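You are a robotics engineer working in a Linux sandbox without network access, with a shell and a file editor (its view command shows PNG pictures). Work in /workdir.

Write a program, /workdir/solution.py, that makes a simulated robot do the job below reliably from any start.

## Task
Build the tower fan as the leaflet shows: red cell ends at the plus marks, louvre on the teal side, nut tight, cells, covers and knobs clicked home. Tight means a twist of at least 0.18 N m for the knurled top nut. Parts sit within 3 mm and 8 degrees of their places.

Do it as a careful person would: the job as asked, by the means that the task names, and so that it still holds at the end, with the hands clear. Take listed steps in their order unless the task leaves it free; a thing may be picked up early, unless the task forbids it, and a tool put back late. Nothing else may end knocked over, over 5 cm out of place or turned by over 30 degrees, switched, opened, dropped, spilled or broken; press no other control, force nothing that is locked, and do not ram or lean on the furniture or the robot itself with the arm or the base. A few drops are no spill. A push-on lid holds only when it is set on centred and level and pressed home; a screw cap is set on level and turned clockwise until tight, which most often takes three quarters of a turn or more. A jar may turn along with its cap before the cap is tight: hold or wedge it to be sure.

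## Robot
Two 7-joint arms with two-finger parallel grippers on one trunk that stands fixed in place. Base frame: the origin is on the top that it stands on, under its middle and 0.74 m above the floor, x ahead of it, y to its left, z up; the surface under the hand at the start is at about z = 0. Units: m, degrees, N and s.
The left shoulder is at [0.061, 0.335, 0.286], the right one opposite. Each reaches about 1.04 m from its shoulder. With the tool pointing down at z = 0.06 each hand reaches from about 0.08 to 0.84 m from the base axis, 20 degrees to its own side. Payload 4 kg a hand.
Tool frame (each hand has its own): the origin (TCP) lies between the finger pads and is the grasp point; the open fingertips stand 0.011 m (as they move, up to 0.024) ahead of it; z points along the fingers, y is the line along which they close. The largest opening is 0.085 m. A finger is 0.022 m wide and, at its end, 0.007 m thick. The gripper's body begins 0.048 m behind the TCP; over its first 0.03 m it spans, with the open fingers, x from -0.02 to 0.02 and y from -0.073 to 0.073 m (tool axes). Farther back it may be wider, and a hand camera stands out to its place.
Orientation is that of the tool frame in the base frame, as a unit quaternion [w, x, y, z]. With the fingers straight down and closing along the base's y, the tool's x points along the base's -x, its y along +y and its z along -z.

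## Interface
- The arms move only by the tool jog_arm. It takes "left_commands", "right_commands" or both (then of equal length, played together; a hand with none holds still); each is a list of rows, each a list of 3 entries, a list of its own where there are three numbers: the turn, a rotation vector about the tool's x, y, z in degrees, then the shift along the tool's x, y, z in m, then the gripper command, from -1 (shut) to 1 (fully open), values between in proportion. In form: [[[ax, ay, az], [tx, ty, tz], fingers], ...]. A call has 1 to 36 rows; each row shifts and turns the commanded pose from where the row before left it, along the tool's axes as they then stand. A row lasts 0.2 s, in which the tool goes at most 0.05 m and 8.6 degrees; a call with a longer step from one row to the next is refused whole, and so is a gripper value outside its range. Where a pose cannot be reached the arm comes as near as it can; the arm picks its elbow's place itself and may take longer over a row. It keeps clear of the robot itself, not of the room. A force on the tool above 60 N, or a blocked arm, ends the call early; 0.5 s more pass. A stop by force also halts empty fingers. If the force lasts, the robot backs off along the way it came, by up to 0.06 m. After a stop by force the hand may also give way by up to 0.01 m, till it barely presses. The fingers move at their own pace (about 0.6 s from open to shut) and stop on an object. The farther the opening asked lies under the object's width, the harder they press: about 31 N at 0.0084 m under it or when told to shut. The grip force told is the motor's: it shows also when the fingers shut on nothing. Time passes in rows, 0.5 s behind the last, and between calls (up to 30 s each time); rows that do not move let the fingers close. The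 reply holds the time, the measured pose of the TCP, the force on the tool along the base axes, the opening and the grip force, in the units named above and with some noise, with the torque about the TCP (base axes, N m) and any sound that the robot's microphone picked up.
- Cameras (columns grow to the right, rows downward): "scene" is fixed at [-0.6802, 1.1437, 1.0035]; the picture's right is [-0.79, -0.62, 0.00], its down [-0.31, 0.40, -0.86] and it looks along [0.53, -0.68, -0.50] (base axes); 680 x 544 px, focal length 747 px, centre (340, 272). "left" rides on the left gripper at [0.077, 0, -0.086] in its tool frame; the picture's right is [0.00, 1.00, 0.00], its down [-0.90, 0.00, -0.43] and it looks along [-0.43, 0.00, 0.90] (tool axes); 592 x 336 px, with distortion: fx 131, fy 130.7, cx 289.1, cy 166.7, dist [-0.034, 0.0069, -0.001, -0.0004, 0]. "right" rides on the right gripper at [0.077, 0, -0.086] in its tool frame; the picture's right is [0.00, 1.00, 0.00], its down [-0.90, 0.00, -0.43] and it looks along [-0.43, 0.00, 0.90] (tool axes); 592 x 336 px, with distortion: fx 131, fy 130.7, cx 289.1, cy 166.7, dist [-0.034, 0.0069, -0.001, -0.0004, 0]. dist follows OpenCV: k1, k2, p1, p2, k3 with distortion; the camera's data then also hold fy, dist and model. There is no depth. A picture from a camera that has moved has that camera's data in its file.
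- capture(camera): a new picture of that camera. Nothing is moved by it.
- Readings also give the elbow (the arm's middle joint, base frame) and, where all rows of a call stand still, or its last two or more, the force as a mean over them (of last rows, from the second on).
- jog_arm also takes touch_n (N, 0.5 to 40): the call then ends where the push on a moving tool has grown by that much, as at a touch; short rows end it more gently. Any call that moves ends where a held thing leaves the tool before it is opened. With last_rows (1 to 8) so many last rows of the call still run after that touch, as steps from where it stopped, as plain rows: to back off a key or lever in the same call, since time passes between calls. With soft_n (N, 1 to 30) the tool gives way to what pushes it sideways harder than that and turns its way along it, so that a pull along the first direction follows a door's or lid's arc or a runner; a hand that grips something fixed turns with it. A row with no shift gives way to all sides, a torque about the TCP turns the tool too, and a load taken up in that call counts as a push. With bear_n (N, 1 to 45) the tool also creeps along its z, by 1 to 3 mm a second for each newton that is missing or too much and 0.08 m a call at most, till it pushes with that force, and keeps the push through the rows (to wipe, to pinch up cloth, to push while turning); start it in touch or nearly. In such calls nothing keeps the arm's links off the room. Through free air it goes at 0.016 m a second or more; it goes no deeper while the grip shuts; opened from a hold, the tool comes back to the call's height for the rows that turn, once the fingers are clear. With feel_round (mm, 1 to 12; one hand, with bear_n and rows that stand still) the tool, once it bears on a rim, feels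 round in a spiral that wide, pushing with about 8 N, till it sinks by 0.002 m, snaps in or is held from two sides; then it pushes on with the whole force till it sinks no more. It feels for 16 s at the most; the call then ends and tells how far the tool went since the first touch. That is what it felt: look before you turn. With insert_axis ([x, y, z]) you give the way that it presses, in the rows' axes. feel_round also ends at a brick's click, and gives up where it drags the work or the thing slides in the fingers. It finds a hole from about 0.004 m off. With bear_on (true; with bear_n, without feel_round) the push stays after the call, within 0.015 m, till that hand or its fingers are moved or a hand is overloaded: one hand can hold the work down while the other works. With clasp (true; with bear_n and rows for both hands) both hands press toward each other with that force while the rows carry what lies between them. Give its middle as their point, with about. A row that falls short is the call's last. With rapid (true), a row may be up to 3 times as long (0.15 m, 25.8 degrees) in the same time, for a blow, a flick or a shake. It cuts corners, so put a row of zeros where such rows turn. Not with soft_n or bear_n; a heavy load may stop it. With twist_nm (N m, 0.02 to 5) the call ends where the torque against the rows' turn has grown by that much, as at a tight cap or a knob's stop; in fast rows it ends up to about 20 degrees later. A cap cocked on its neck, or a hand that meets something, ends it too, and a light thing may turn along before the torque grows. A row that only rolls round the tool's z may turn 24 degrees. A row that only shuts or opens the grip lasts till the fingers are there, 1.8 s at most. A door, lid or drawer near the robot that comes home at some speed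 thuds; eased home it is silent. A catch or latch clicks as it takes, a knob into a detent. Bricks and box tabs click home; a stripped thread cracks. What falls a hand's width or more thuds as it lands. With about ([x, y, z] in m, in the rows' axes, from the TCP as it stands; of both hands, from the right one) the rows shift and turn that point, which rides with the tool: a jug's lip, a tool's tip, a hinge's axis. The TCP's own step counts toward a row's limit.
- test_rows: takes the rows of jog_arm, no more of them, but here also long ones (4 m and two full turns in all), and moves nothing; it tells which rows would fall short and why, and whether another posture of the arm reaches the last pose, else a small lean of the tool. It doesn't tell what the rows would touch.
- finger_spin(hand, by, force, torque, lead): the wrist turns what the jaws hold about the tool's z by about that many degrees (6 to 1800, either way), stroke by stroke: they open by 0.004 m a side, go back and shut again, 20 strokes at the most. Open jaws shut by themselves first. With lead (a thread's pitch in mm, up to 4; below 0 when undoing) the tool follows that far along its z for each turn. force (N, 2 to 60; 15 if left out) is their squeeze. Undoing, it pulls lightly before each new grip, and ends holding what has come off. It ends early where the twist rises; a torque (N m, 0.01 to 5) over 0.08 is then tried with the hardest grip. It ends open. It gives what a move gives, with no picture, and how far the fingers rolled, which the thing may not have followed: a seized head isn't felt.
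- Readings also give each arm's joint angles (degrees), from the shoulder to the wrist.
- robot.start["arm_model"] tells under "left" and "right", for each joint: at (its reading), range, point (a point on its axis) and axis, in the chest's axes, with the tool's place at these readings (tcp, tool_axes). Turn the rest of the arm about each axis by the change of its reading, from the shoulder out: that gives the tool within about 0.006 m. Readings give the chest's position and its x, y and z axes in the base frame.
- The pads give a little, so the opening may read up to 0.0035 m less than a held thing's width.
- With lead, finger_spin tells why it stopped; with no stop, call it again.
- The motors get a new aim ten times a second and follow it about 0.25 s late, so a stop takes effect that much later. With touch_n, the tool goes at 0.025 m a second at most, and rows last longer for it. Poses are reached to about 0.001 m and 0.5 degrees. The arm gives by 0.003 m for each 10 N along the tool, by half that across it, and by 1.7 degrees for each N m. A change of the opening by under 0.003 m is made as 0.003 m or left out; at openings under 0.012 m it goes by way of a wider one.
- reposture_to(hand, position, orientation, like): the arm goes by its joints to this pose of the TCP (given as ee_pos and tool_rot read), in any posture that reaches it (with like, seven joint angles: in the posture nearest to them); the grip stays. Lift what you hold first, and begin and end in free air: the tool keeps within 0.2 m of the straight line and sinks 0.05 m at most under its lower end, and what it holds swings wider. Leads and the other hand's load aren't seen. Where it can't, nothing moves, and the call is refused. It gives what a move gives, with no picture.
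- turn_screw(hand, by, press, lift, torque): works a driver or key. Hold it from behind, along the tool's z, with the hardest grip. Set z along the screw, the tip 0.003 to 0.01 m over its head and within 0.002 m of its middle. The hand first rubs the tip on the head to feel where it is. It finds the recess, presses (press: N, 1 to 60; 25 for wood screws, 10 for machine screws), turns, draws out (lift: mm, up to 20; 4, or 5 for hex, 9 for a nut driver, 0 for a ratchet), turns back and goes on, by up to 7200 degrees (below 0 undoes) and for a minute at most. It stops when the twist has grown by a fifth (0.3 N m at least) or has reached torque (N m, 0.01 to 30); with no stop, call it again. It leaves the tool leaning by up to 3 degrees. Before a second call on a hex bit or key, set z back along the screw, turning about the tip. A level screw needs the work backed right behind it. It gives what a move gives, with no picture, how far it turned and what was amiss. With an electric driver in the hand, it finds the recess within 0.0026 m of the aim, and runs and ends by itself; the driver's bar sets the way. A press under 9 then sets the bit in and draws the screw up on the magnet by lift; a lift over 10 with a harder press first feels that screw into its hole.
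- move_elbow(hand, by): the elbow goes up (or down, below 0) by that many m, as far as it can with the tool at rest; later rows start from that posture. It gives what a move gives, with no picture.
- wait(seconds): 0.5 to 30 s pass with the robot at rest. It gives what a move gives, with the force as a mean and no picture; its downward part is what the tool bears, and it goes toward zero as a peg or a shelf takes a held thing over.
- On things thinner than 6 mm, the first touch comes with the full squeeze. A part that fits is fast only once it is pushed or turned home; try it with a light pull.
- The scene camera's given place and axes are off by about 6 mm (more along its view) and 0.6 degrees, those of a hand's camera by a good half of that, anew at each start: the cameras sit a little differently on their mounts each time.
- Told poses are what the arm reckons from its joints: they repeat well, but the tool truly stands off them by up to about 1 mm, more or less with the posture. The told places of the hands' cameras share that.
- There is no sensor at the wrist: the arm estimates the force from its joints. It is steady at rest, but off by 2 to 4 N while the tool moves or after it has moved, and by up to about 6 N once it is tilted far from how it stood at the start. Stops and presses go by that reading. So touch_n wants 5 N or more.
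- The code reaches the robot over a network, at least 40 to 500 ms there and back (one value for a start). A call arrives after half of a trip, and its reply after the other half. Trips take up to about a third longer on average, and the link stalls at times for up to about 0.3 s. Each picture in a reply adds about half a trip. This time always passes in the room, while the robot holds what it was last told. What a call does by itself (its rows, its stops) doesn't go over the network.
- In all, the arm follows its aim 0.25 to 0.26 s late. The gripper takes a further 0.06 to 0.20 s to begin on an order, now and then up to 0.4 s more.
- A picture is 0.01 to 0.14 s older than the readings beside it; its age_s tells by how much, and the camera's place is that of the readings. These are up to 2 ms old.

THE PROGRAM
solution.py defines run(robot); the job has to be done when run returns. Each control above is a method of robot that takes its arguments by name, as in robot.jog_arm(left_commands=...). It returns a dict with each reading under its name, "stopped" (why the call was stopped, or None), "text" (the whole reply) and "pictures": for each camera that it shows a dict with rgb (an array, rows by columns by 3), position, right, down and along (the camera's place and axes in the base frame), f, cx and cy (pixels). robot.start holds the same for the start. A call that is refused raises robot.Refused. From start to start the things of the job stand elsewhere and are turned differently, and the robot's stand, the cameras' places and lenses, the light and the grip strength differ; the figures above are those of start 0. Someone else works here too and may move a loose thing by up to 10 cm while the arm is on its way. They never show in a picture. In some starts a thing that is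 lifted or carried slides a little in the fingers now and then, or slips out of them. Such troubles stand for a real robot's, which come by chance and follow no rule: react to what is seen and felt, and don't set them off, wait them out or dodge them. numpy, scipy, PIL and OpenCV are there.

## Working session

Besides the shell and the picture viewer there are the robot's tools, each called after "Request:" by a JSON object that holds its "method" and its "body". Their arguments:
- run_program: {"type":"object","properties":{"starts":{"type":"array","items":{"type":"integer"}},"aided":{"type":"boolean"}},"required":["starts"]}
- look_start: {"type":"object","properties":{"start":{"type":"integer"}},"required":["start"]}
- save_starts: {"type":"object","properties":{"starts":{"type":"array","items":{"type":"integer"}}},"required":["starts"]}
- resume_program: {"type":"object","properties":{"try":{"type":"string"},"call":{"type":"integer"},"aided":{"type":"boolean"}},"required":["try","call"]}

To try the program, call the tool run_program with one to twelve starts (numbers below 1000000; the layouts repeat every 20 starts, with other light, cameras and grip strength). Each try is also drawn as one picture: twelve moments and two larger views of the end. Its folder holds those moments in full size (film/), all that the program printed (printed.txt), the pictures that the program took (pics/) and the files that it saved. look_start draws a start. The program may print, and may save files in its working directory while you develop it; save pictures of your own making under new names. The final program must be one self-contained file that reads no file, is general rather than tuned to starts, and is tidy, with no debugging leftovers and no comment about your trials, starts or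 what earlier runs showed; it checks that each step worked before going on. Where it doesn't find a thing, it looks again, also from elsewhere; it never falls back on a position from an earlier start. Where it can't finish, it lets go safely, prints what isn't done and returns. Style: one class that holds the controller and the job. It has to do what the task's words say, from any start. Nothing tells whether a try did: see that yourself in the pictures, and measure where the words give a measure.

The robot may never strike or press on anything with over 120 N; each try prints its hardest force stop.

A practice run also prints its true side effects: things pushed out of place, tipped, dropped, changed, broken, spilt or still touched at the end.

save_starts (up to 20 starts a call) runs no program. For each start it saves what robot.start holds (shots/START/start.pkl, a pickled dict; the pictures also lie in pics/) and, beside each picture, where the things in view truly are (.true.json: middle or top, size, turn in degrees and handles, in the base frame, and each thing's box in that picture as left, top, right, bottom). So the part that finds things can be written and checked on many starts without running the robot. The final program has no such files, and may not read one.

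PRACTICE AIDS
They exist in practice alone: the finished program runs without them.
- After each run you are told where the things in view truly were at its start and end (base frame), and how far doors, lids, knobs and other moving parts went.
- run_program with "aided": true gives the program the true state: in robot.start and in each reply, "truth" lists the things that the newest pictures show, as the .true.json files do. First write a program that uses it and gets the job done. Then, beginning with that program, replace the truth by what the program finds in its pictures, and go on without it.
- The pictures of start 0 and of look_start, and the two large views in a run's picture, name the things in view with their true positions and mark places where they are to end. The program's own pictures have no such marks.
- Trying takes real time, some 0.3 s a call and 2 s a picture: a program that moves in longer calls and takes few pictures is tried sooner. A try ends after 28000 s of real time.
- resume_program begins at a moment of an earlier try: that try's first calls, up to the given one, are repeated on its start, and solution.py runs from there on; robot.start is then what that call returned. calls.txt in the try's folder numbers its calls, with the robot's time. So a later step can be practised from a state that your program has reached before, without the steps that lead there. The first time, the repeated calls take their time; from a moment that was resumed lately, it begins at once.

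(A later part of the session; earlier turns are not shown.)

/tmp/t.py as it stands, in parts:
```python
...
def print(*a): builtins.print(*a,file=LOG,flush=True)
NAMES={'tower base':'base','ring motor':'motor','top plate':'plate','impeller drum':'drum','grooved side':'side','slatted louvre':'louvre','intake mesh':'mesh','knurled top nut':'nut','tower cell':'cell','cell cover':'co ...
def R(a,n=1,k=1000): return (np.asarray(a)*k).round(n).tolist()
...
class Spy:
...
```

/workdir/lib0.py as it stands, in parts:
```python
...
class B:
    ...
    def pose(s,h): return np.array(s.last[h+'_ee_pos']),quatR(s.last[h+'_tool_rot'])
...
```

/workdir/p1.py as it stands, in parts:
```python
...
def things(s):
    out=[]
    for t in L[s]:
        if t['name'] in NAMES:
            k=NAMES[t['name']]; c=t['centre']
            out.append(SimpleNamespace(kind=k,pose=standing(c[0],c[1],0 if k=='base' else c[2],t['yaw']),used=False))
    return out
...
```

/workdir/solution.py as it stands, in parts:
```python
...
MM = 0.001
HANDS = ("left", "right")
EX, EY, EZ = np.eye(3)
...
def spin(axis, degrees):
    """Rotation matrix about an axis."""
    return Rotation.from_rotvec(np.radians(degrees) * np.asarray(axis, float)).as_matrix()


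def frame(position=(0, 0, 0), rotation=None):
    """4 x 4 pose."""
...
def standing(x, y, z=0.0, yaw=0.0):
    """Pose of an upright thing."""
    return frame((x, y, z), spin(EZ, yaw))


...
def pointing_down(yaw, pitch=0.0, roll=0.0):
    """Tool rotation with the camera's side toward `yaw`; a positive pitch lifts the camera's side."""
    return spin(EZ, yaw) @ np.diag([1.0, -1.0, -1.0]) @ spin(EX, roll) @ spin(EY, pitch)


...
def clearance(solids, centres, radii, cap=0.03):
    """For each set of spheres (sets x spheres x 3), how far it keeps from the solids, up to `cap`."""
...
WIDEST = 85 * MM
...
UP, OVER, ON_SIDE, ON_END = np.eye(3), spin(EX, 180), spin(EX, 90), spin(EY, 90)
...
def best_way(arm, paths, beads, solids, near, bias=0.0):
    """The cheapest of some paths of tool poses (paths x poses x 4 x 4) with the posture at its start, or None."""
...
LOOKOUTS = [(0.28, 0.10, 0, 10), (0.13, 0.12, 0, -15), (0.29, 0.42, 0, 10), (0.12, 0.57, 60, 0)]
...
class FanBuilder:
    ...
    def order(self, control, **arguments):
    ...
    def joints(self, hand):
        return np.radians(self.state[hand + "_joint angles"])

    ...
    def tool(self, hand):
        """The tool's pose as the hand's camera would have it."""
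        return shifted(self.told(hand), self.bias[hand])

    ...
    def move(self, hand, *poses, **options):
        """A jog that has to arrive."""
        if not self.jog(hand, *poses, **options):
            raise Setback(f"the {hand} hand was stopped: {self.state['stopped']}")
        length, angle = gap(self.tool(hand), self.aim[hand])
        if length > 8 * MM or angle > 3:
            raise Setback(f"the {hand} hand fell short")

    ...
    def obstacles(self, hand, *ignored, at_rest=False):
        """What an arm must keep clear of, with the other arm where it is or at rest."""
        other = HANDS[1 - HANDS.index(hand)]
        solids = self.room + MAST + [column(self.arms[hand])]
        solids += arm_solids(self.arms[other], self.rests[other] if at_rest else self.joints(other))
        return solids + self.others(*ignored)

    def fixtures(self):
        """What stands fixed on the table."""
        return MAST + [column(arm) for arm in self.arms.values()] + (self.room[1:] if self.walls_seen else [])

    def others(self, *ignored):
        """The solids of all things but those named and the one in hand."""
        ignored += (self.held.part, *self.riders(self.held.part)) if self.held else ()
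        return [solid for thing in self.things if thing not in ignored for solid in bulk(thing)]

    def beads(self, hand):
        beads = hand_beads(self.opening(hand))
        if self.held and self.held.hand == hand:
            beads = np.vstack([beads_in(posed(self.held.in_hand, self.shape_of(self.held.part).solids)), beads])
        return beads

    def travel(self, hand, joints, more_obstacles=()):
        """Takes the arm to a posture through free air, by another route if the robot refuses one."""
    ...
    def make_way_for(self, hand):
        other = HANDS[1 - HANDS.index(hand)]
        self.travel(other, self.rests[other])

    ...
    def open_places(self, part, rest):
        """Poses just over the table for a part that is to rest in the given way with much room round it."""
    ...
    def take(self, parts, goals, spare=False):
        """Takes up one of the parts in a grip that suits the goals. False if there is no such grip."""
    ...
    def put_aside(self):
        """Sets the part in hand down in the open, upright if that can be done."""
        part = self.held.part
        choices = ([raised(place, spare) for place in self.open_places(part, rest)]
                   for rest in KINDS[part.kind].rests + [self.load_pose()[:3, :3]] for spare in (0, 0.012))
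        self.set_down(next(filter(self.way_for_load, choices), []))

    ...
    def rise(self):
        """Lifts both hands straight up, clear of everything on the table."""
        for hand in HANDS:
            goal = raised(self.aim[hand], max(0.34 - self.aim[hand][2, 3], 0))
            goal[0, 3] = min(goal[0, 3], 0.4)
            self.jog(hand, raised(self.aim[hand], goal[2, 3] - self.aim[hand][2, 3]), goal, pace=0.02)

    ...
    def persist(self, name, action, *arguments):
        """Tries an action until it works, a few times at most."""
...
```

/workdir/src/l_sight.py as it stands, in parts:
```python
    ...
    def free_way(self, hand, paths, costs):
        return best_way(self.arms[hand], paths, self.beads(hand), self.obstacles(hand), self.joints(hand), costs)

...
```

View /workdir/v/a.png

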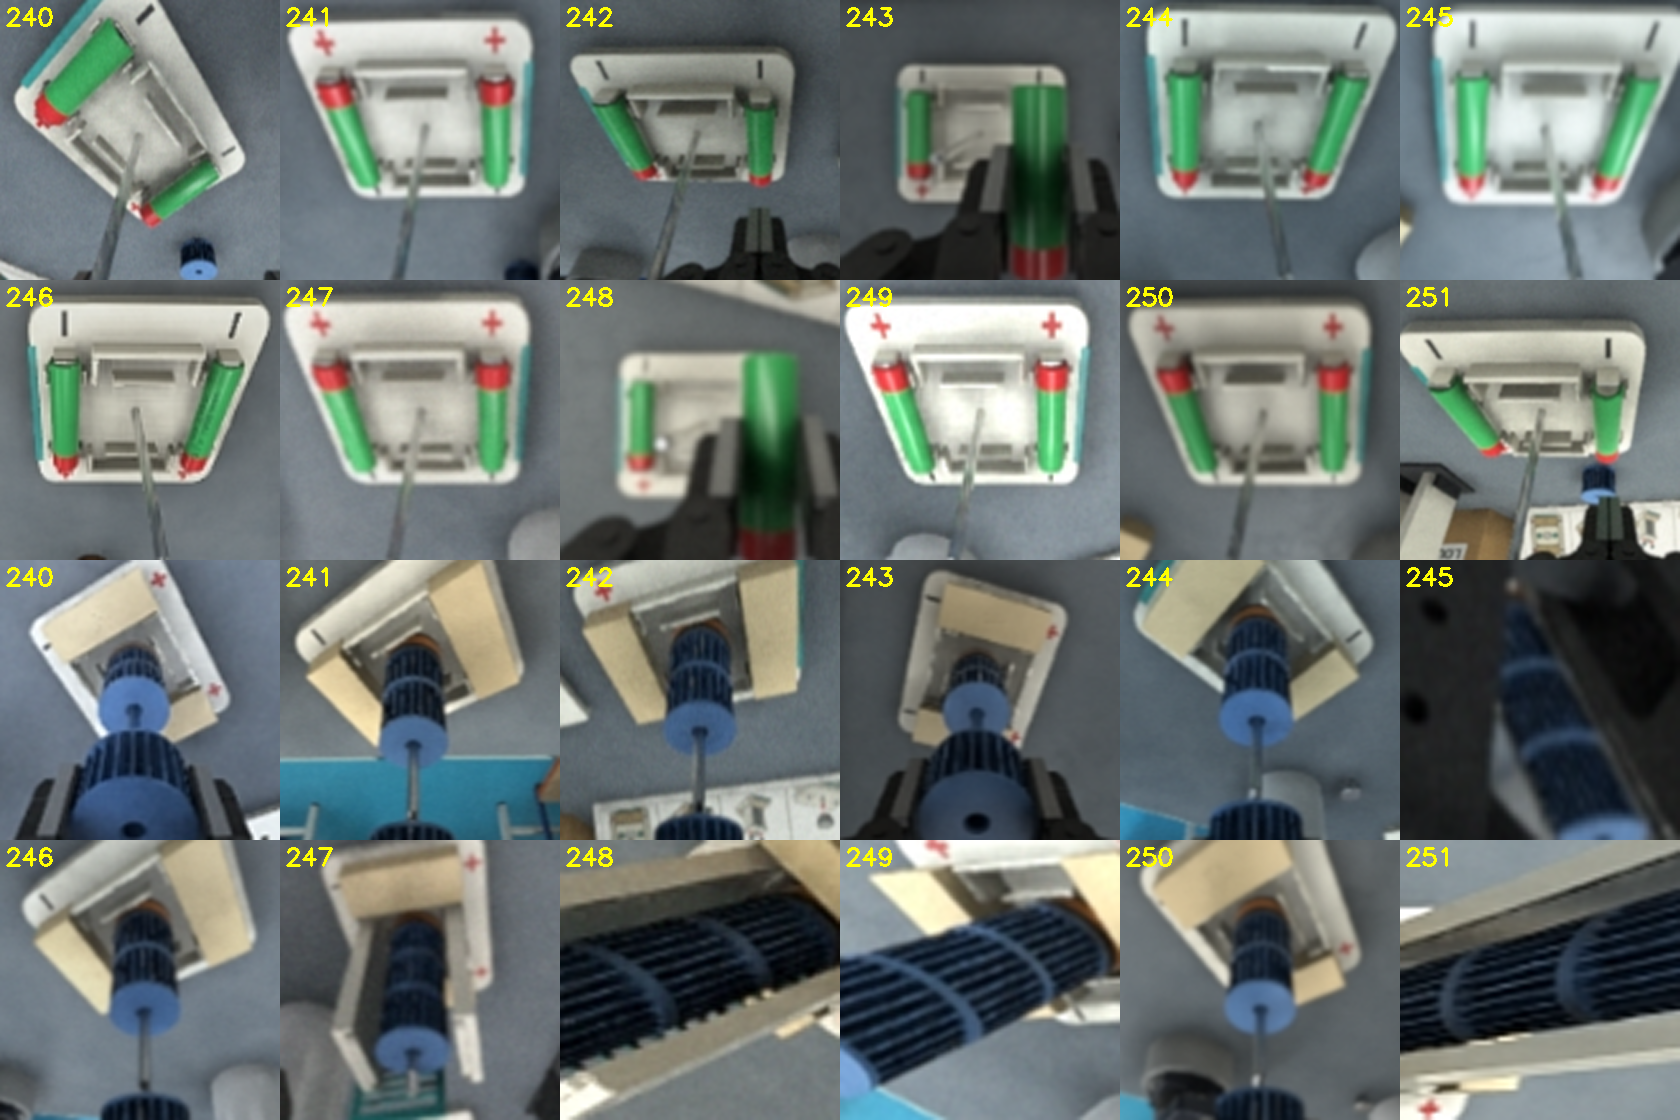

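View /workdir/runs/047_start249/film.png

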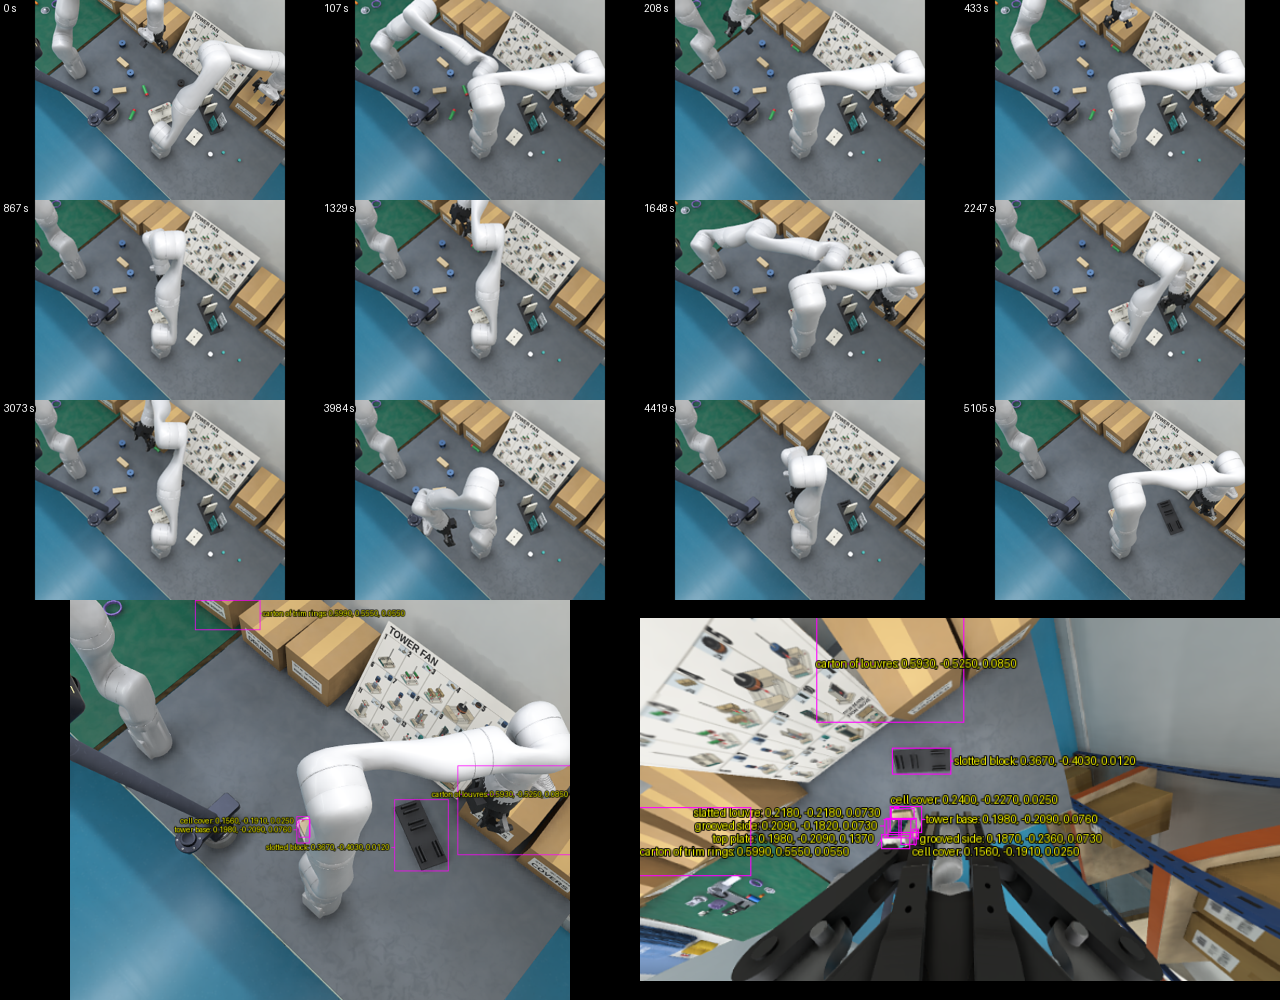

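View /workdir/runs/047_start241/film.png

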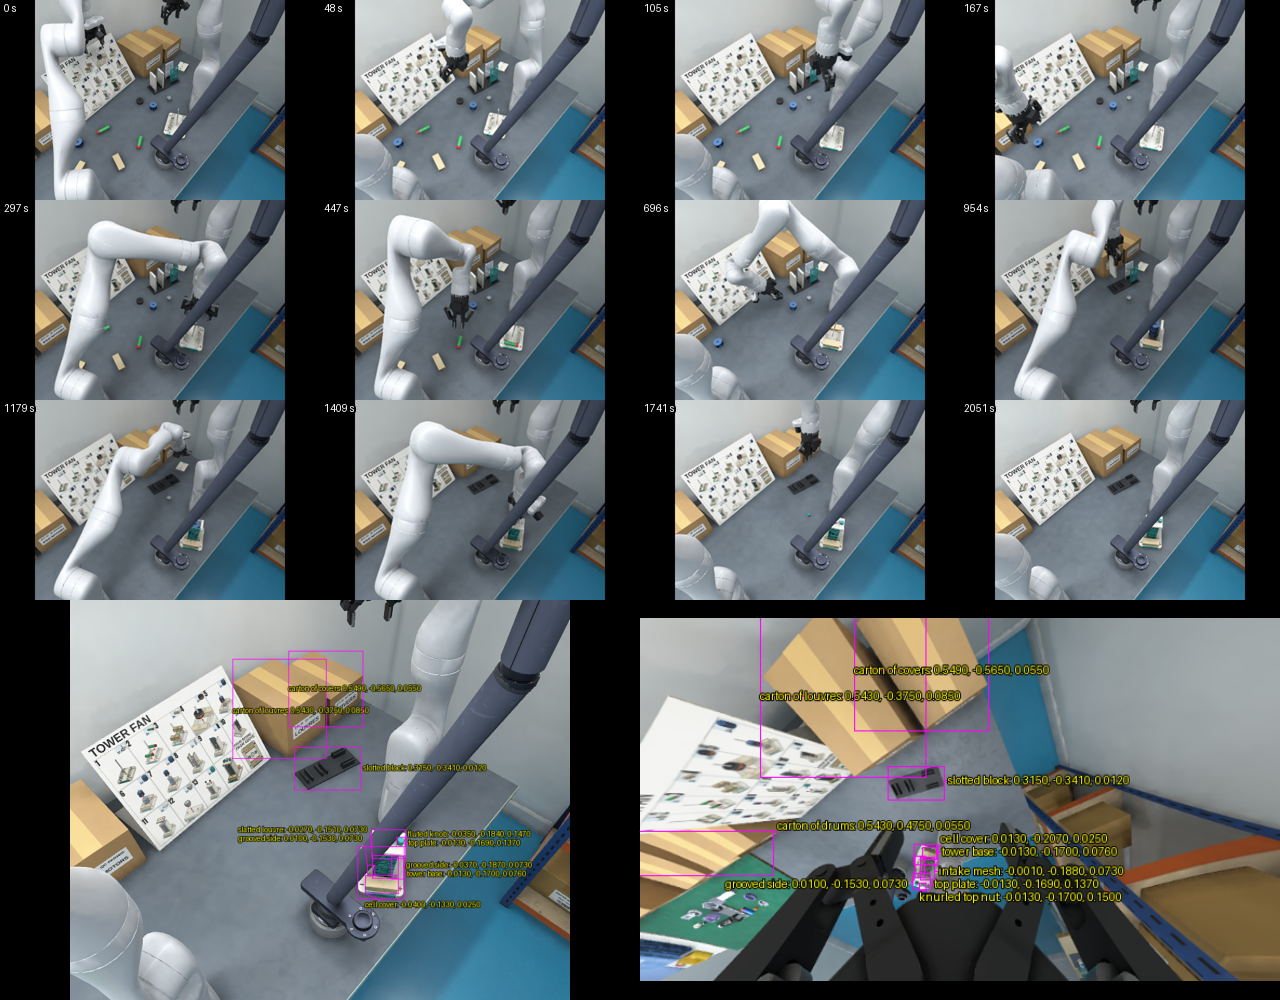

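```bash
cd /workdir && cat tails/drops.py; echo ------; cat tails/log.py; echo ------; cat tails/full.py; echo -----; cat src/z_run.py; sed -n '/def build_in/,$p' src/o_job.py; grep -n "def " src/o_job.py src/l_sight.py
```

```text
def run(robot):
    s=Logged(Spy(robot)); rng=np.random.default_rng(int(robot.start['pictures']['scene']['rgb'].astype(int).sum()))
    try:
        stage=rng.choice([0,2,4,6,8,9,10,11,12,13,14]); print('STAGE',stage)
        s.rise(); s.persist('looking round',s.get_bearings); s.persist('making room',s.make_room)
        for st in STEPS[:stage]:
            s.pecks=itertools.cycle(PECKS); s.persist(st.name,s.build_in,st)
        done=set()
        for n,st in enumerate(STEPS[stage:]):
            try:
                parts=[t for t in s.things if t.kind==st.kind and not t.step and t not in done]
                if not parts: continue
                P=s.open_places(parts[0],KINDS[st.kind].rests[0] if st.kind in('louvre','mesh') else UP)
                if not s.take(parts,[raised(s.base.pose@st.seat,st.release)]) and not s.take(parts,P,spare=True): print('cannot take',st.name); continue
                h=s.held.hand; part=s.held.part; ontower=len(done)<2
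                c=s.base.pose[:3,3]+np.r_[rng.normal(0,.03,2),0] if ontower else P[rng.integers(len(P))][:3,3]*(1,1,0)
                z=(0.21 if ontower else 0.12)+(0.1 if st.kind in('side','louvre','mesh') else 0)
                pitch=rng.choice([-40,-20,0,20,40] if ontower else [-60,-45,60,75])
                paths=[[frame(c+z*EZ,pointing_down(y,pitch,0))] for y in range(0,360,20)]
                way=best_way(s.arms[h],paths,s.beads(h),s.obstacles(h),s.joints(h))
                if way: s.travel(h,way.joints)
                s.held=None; s.things.remove(part); s.jaws[h]=WIDEST
                s.jog(h,shifted(s.aim[h],np.r_[rng.normal(0,.04,2),0.03]),pace=0.012,rest=8); s.rise()
                s.tag='find'; known=[t.pose for t in s.things if t.kind==st.kind]; T=[]
                for hand in (h,HANDS[1-HANDS.index(h)]):
                    s.look(hand); T+=[t for t in s.truth if NAMES.get(t['name'])==st.kind and all(np.linalg.norm(p[:3,3]-t['centre'])>0.012 for p in known)]
                print('DROP',st.name,s.robot.calls,'tower' if ontower else 'table',pitch,R(c,0),T and (R(T[0]['centre'],0),T[0]['yaw'],T[0]['tilt']))
                done.add(part)
                if not T: continue
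                size=2*np.linalg.norm(KINDS[st.kind].solids[0].half); place=np.array(T[0]['centre'])+np.r_[rng.normal(0,.005,2),0]
                s.tag='drop%d_%s'%(stage+n,st.kind); s.close_views(place,size); s.rise()
                part.pose=standing(*T[0]['centre'],T[0]['yaw'])@frame(rotation=spin(EY if st.kind=='side' else EX,T[0]['tilt'])); s.things.append(part)
            except Setback as e:
                print('setback',e); s.rise()
                if s.held: s.put_aside()
        s.survey(); print('END',s.robot.calls)
    except Exception: print(traceback.format_exc())
------

import pickle, time, os, sys, builtins, re, traceback
LOG=open('log.txt','w')
def print(*a): builtins.print(*a,file=LOG,flush=True)
NAMES={'tower base':'base','ring motor':'motor','top plate':'plate','impeller drum':'drum','grooved side':'side','slatted louvre':'louvre','intake mesh':'mesh','knurled top nut':'nut','tower cell':'cell','cell cover':'cover','fluted knob':'knob'}
def R(a,n=1,k=1000): return (np.asarray(a)*k).round(n).tolist()
def short(t):
    t=re.sub(r'(left|right) joints allow a turn.*','',t); t=re.sub(r'stopped in row.*the force on the tool changed by as much as was asked.*','TOUCH',t)
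    return re.sub(r'\s+',' ',' '.join(l for l in t.split('\n') if not re.match(r'(left|right)_|chest|clock',l)))[:400]
class Spy:
    def __init__(s,robot): s.r=robot; s.start=robot.start; s.Refused=robot.Refused; s.calls=0; s.last=None
    def __getattr__(s,name):
        def call(**a):
            s.calls+=1; s.last=getattr(s.r,name)(**a); return s.last
        return call
_fit=fit_shape
FITS=[]
def fit_shape(*a,**k):
    f=_fit(*a,**k); FITS.append(f); return f
_sighting=sighting
SIGHTS=[]
def sighting(*a,**k):
    f=_sighting(*a,**k); SIGHTS.append(f); return f
class Logged(FanBuilder):
    verbose=False; tag='survey'; truth=(); t_grasp=0; nominal=None
    def order(self, control, **a):
        try: r=FanBuilder.order(self,control,**a)
        except Refusal as e: print('  REFUSED',self.robot.calls,control,R(a.get('position',[0]),0),a.get('like') and np.round(a['like']).tolist(),self.held and self.held.part.kind,str(e)[-60:]); raise
        except Setback as e:
            h=a.get('hand') or ('left' if 'left_commands' in a else 'right')
            print('  LOST',self.robot.calls,control,R(self.state[h+'_ee_pos'],0),'after',round(self.state['clock']-self.t_grasp,1),'s',short(self.state['text'])[:70]); raise
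        h=a.get('hand') or ('left' if 'left_commands' in a else 'right')
        if self.verbose or r['stopped'] or 'heard' in r['text']:
            print('  #',self.robot.calls,control,{k:v for k,v in a.items() if 'commands' not in k and k not in('like','orientation','position','insert_axis')},R(r[h+'_ee_pos']),'z',self.held and R(self.load_pose()[2,3]),'F',r[h+'_contact_force'],'Tz',r[h+'_torque'][2],'w',r[h+'_gripper_width'],'|',short(r['text']))
        return r
    def move(self,hand,*p,**k):
        try: return FanBuilder.move(self,hand,*p,**k)
        except Setback as e:
            if 'short' in str(e): g=gap(self.tool(hand),self.aim[hand]); print('  SHORT',self.robot.calls,R(g[0]),round(g[1],1),k,R(self.aim[hand][:3,3],0),self.state[hand+'_joint angles'],short(self.state['text']))
            raise
    def state_dict(self):
        return dict(things=[(t.kind,t.pose,t.host and self.things.index(t.host),t.seat) for t in self.things],steps=[t.step and t.step.name for t in self.things],room=[tuple(s) for s in self.room],walls_seen=self.walls_seen,
            held=self.held and dict(vars(self.held),part=self.things.index(self.held.part)),bias=dict(self.bias),aim=dict(self.aim),jaws=dict(self.jaws),last_seen=dict(self.last_seen),mounts=dict(self.mounts),arms={h:tuple(a) for h,a in self.arms.items()})
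    def restore(self,d):
        self.things=[Thing(k,p,h,s) for k,p,h,s in d['things']]
        for t in self.things: t.host=None if t.host is None else self.things[t.host]
        for t,n in zip(self.things,d.get('steps',[])): t.step=next((s for s in STEPS if s.name==n),None)
        self.base=next((t for t in self.things if t.kind=='base'),None); self.room=[Solid(*r) for r in d['room']]; self.walls_seen=self.surveyed=d['walls_seen']; self.pecks=itertools.cycle(PECKS)
        self.held=d['held'] and SimpleNamespace(**dict(d['held'],part=self.things[d['held']['part']]))
        for k in ('bias','aim','jaws','mounts','last_seen'): setattr(self,k,dict(d.get(k,{})))
    def look(self,hand):
        v=FanBuilder.look(self,hand); r=self.robot.last; d=dict(r['pictures'][hand]); t=r.get('truth') or []
        self.truth=t['things'] if isinstance(t,dict) else t
        d.update(truth=self.truth,read={k:v for k,v in self.state.items() if k not in('pictures','truth','arm_model')},hand=hand,tag=self.tag,mount=self.mounts[hand],**self.state_dict())
        pickle.dump(d,open(f'cap_{self.robot.calls:04d}_{self.tag}.pkl','wb'))
        return v
    def err(self,kind,pose):
        c=[t for t in self.truth if NAMES.get(t['name'])==kind]
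        if not c: return ''
        P=[standing(*t['centre'][:2],t['centre'][2]-(0.076 if kind=='base' else 0),t['yaw']) for t in c]; k=int(np.argmin([gap(p,pose)[0] for p in P]))
        n=len(KINDS[kind].turns); per=360 if kind=='base' else 360/n
        return f"err {R(pose[:3,3]-P[k][:3,3])} yaw {0 if per<90 else round((yaw_of(pose)-c[k]['yaw']+per/2)%per-per/2,1)} tilt {tilt_of(pose):.1f}/{c[k]['tilt']}"
    def check_hold(self,view,*a):
        g=self.held.grasped; n=len(FITS); h=self.held
        try: return FanBuilder.check_hold(self,view,*a)
        finally: e=h.in_hand@inverse(g); print('  hold',self.robot.calls,[round(f.support,2) for f in FITS[n:]],round(FITS[n].evidence,2),'moved',R(h.in_hand[:3,3]-g[:3,3]),R(rotation_vector(e[:3,:3]),1,57.3),self.err(h.part.kind,view.told@inverse(CAMERA)@h.in_hand),'| nominal',self.nominal is not None and self.err(h.part.kind,view.told@inverse(CAMERA)@self.nominal)[4:])
    def check_host(self,host,view):
        b=host.pose; n=len(FITS)
        try: return FanBuilder.check_host(self,host,view)
        finally: print('  tower' if host is self.base else '  rack',self.robot.calls,round(FITS[n].support,2),'moved',R(host.pose[:3,3]-b[:3,3]),self.err(host.kind,host.pose))
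    def press(self,part,force):
        self.tag='press_'+part.kind; e=FanBuilder.press(self,part,force); print('  pressed',part.kind,force,'excess',R(e),'clicked',self.clicked); return e
    def bring_out(self,parts,seat):
        print('  BRING_OUT',self.robot.calls,[(R(p.pose[:3,3],0),round(tilt_of(p.pose))) for p in parts]); return FanBuilder.bring_out(self,parts,seat)
    def nudge(self,part):
        self.tag='take_'+part.kind; b=part.pose; self.verbose=True
        try: FanBuilder.nudge(self,part)
        finally: self.verbose=False; print('  NUDGE',self.robot.calls,part.kind,R(b[:3,3],0),R(part.pose[:3,3],0))
    def set_down(self,goals):
        p=self.held.part; FanBuilder.set_down(self,goals); print('  set down',p.kind,R(p.pose[:3,3],0),self.err(p.kind,p.pose))
    def aim_at(self,part,view):
        b=part.pose; n=len(FITS); m=len(SIGHTS)
        try: FanBuilder.aim_at(self,part,view)
        finally: part.step or print('  aim',self.robot.calls,part.kind,[round(f.support,2) for f in FITS[n:n+2]],[round(f.score,2) for f in SIGHTS[m:]],'moved',R(part.pose[:3,3]-b[:3,3]),self.err(part.kind,part.pose))
    def grasp(self,plan,path):
        hand,part,grip=plan[:3]; print('  grasp',hand,'pitch',round(np.degrees(np.arcsin(path[-1][2,0]))),'/',round(np.degrees(np.arcsin(grip.pose[2,0]))),R(part.pose[:3,3],0),'w',R(grip.width,0),R(plan.opening,0),'cost',round(plan.cost,1)); self.t_grasp=self.state['clock']; self.nominal=inverse(grip.pose); FanBuilder.grasp(self,plan,path); self.tag='put_'+part.kind
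    def take(self,parts,*a,**k):
        self.tag='take_'+(parts[0].kind if parts else ''); return FanBuilder.take(self,parts,*a,**k)
    def survey(self,*a,**k):
        self.tag='survey'; return FanBuilder.survey(self,*a,**k)
    def close_views(self,*a):
        self.tag=self.tag if 'drop' in self.tag else 'close'; return FanBuilder.close_views(self,*a)
    def circle_base(self,*a):
        self.tag='spin'; return FanBuilder.circle_base(self,*a)
    def insert(self,step):
        self.verbose=True; print('  home',R((self.base.pose@step.seat)[2,3])); return FanBuilder.insert(self,step)
    def let_go(self,*a):
        self.verbose=False; self.tag='after_'+self.held.part.kind; return FanBuilder.let_go(self,*a)
    def tighten(self,nut):
        self.verbose=True; self.tag='tight'; FanBuilder.tighten(self,nut); self.verbose=False
    def recover(self,*a):
        self.verbose=False; print('  RECOVER',self.robot.calls); return FanBuilder.recover(self,*a)
    def inspect(self,name,place):
        self.tag='close'; f=FanBuilder.inspect(self,name,place); print('  INSPECT',self.robot.calls,name,R(place,0),'sup %.2f'%f.score,f.pose is not None and (R(f.pose[:3,3],0),self.err(name,f.pose))); return f
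    def find_lost_parts(self,views):
        FanBuilder.find_lost_parts(self,views); print('  things',' '.join(f'{t.kind}({t.pose[0,3]*1000:.0f},{t.pose[1,3]*1000:.0f}'+(f',t{tilt_of(t.pose):.0f})' if tilt_of(t.pose)>10 else ')') for t in self.things if t.host is not self.base),'MISSING',[k for k in SEARCH_ORDER if self.missing(k)])
    def persist(self,name,*a):
        pickle.dump(self.state_dict(),open(f'state_{self.robot.calls:04d}.pkl','wb'))
        print('==',name,'call',self.robot.calls,'clock',self.state['clock'],'cpu',round(time.process_time())); return FanBuilder.persist(self,name,*a)
------
def run(robot):
    s=Logged(Spy(robot))
    try: s.build(); print('END',s.robot.calls,s.state['clock'])
    except Exception: print(traceback.format_exc()); raise
-----


def run(robot):
    FanBuilder(robot).build()
    def build_in(self, step):
        if not self.seated(step):
            if not self.held:
                self.fetch(step)
            part, clear = self.held.part, self.line_up(step)
            self.insert(step)
            if step.kind == "nut":
                self.twist(self.held.hand, 360, NUT_TORQUE_LIGHT)
            self.seat(part, step.seat, step)
            self.let_go(clear)
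        if step.kind == "nut":
            self.tighten(self.seated(step))
        elif step.push:
            self.press_home(self.seated(step))

    # ------------------------------------------------------------ the job

    def make_room(self):
        """Moves the base if it stands at a new place and the hands lack room round it."""
        if self.roomy is None or gap(self.roomy, self.base.pose)[0] > 0.02:
            self.roomy = self.base.pose
            if not self.has_room(self.base.pose, CRAMPED):
                self.move_base()

    def rise(self):
        """Lifts both hands straight up, clear of everything on the table."""
        for hand in HANDS:
            goal = raised(self.aim[hand], max(0.34 - self.aim[hand][2, 3], 0))
            goal[0, 3] = min(goal[0, 3], 0.4)
            self.jog(hand, raised(self.aim[hand], goal[2, 3] - self.aim[hand][2, 3]), goal, pace=0.02)

    def recover(self):
        """Gets the hands clear after a setback. A part in hand gets two more tries, else all is looked at afresh."""
        self.rise()
        if self.held:
            self.held.setbacks += 1
            if self.held.setbacks < 3 and self.held.part is not self.base:
                return
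            self.put_aside()
        if self.walls_seen:
            self.look_again()
            self.make_room()

    def persist(self, name, action, *arguments):
        """Tries an action until it works, a few times at most."""
        self.clicked, self.jammed, self.pecks = False, False, itertools.cycle(PECKS)
        for arm in self.arms.values():
            arm.shunned.clear()
        for attempt in range(12):
            self.attempt = attempt
            try:
                if attempt:
                    self.recover()
                return action(*arguments)
            except Setback as setback:
                print(f"{name}: {setback}")
        raise Setback(f"{name} failed")

    def withdraw(self):
        """Puts down what is still in hand and takes both hands out of the way."""
        for _ in range(3):
            with suppress(Setback):
                self.rise()
                if self.held:
                    self.put_aside()
                for hand in HANDS:
                    self.travel(hand, self.rests[hand])
                return

    def build(self):
        todo = list(STEPS)
        try:
            self.rise()
            self.persist("looking round", self.get_bearings)
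            self.persist("making room", self.make_room)
            while todo:
                self.persist(todo[0].name, self.build_in, todo[0])
                todo.pop(0)
        except Setback:
            print("Not done:", ", ".join(step.name for step in todo))
        self.withdraw()
src/o_job.py:4:    def line_up(self, step):
src/o_job.py:32:    def insert(self, step):
src/o_job.py:50:    def force_if_drawn(self, hand):
src/o_job.py:58:    def sink(self, step):
src/o_job.py:64:    def is_inside(self, step):
src/o_job.py:67:    def press(self, part, force):
src/o_job.py:78:    def press_home(self, part):
src/o_job.py:93:    def twist(self, hand, by, torque):
src/o_job.py:101:    def tighten(self, nut):
src/o_job.py:118:    def seat(self, part, seat, step=None):
src/o_job.py:122:    def seated(self, step):
src/o_job.py:125:    def build_in(self, step):
src/o_job.py:142:    def make_room(self):
src/o_job.py:149:    def rise(self):
src/o_job.py:156:    def recover(self):
src/o_job.py:168:    def persist(self, name, action, *arguments):
src/o_job.py:183:    def withdraw(self):
src/o_job.py:194:    def build(self):
src/l_sight.py:4:    def look(self, hand):
src/l_sight.py:16:    def free_way(self, hand, paths, costs):
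src/l_sight.py:19:    def survey(self):
src/l_sight.py:35:    def riders(self, host):
src/l_sight.py:38:    def shape_of(self, thing):
src/l_sight.py:42:    def note(self, thing, pose):
src/l_sight.py:48:    def sightings(self, views, shape, rest, area, others):
src/l_sight.py:53:    def search(self, *arguments):
src/l_sight.py:57:    def spot(self, thing, views, reach):
src/l_sight.py:73:    def find_fixtures(self, views):
src/l_sight.py:89:    def missing(self, kind):
src/l_sight.py:92:    def find_parts(self, views):
src/l_sight.py:104:    def circle_base(self, hand):
src/l_sight.py:118:    def get_bearings(self):
src/l_sight.py:138:    def look_again(self):
src/l_sight.py:147:    def find_lost_parts(self, views):
src/l_sight.py:162:    def likely_places(self, name, views):
src/l_sight.py:178:    def inspect(self, name, place):
src/l_sight.py:187:    def seat_if_in_place(self, part):
src/l_sight.py:196:    def close_views(self, place, size):
src/l_sight.py:217:    def check_hold(self, view):
src/l_sight.py:233:    def check_host(self, host, view):
src/l_sight.py:238:        def fit_near(pose, spread):
src/l_sight.py:254:    def aim_at(self, part, view):
```

```bash
cd /workdir && cat > tails/roll.py <<'E'
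def run(robot):
    s=FanBuilder(Spy(robot)); rng=np.random.default_rng(int(robot.start['pictures']['scene']['rgb'].astype(int).sum()))
    def truth(cams):
        out=[]
        for c in cams:
            t=s.robot.capture(camera=c).get('truth') or []; out+=t['things'] if isinstance(t,dict) else t
        return out
    try:
        s.rise(); s.persist('looking round',s.get_bearings)
        conds=[(0.04,0.16),(0.014,0.16),(0.014,0.08)]; k0=rng.integers(3); done=[]
        for n,kind in enumerate(['drum','drum','drum','cell','cell','motor','nut','knob','knob']):
            try:
                parts=[t for t in s.things if t.kind==kind and t not in done]
                if not parts: continue
                pace,H=conds[(k0+n)%3]
                if not s.take(parts,s.open_places(parts[0],UP)): print('cannot take',kind); continue
                h=s.held.hand; part=s.held.part; done.append(part)
                paths=[];costs=[]
                solids=s.others()+s.fixtures()
                for _ in range(400):
                    c=np.r_[rng.uniform(.15,.38),rng.uniform(-.3,.3),0]; a=rng.choice([90,270])+rng.normal(0,25); d=spin(EZ,a)[:,0]
                    room=clearance(solids,(c+np.outer([0,.03,.06,.1,.15,.2],d)+.01*EZ)[None],np.zeros(6),.06)[0]
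                    Rm=pointing_down(rng.uniform(0,360),np.degrees(np.arcsin(s.aim[h][2,0])))
                    paths.append([frame(c+H*EZ+d*pace*k,Rm) for k in (-4.3,-2,0,2,3.7)]); costs.append(-100*room)
                o=np.argsort(costs)[:60]
                way=best_way(s.arms[h],[paths[i] for i in o],s.beads(h),s.obstacles(h,at_rest=True),s.joints(h),np.array(costs)[o])
                if not way: print('no way'); s.put_aside(); continue
                s.make_way_for(h); s.travel(h,way.joints); s.move(h,way.poses[0],rest=2)
                step=way.poses[0][:3,:3].T@(way.poses[-1][:3,3]-way.poses[0][:3,3])/8
                op=2*(s.held.width+8*MM)/WIDEST-1; s.jaws[h]=s.held.width+8*MM
                s.held=None; s.things.remove(part)
                s.order('jog_arm',**{h+'_commands':[[[0,0,0],step.tolist(),-1.0 if k<4 else float(op)] for k in range(8)]}); s.aim[h]=s.tool(h)
                s.rise(); s.order('wait',seconds=8)
                c=way.poses[2][:3,3]; known=[t.pose[:3,3] for t in s.things if t.kind==kind]
                def pick(L): return [t for t in L if NAMES.get(t['name'])==kind and all(np.linalg.norm(p-t['centre'])>0.012 for p in known)]
                T=pick(truth([h])) or pick(truth(['scene',HANDS[1-HANDS.index(h)]]))
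                for x,y,yaw,pitch in LOOKOUTS[:3]:
                    for hand,side in (('left',1),('right',-1)):
                        if T: break
                        w=s.free_way(hand,[[frame((x,y*side,.3),pointing_down(yaw*side,pitch))]],0.)
                        if w: s.make_way_for(hand); s.travel(hand,w.joints); T=pick(truth([hand]))
                if not T: print('ROLL',kind,pace,H,'None',R(c,0)); continue
                T.sort(key=lambda t:np.linalg.norm(np.array(t['centre'])-c))
                e=np.array(T[0]['centre']); print('ROLL',kind,pace,H,round(np.linalg.norm((e-c)[:2])*1000),R(c,0),R(e,0),len(T),T[0]['tilt'])
                part.pose=standing(*e,T[0]['yaw'])@frame(rotation=spin(EX,T[0]['tilt'])); s.things.append(part)
            except Setback as e:
                print('setback',e); s.rise()
                if s.held: s.put_aside()
        print('END',s.robot.calls)
    except Exception: print(traceback.format_exc())
E
sed -n 14,34p src/l_sight.py; ./dev.sh roll; wc -l solution.py
```

```text
        return view

    def free_way(self, hand, paths, costs):
        return best_way(self.arms[hand], paths, self.beads(hand), self.obstacles(hand), self.joints(hand), costs)

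    def survey(self):
        """Pictures of the whole table from both hands; after the first time, from more and from other places."""
        views, afresh, self.surveyed = [], self.surveyed, True
        for hand, side in zip(HANDS, (1, -1)):
            self.make_way_for(hand)
            for x, y, yaw, pitch in LOOKOUTS + (MORE_LOOKOUTS if afresh else []):
                x, y, yaw = np.array([x, side * y, side * yaw]) + afresh * self.rng.normal(0, (0.025, 0.04, 15))
                paths = np.array([[frame((x, y, z), pointing_down(yaw, pitch))] for z in (0.28, 0.34)])
                way = self.free_way(hand, paths, (0, 1))
                with suppress(Refusal):
                    if way:
                        self.travel(hand, way.joints)
                        self.jog(hand, rest=1)
                        views.append(self.look(hand))
        return views

2386 solution.py
```

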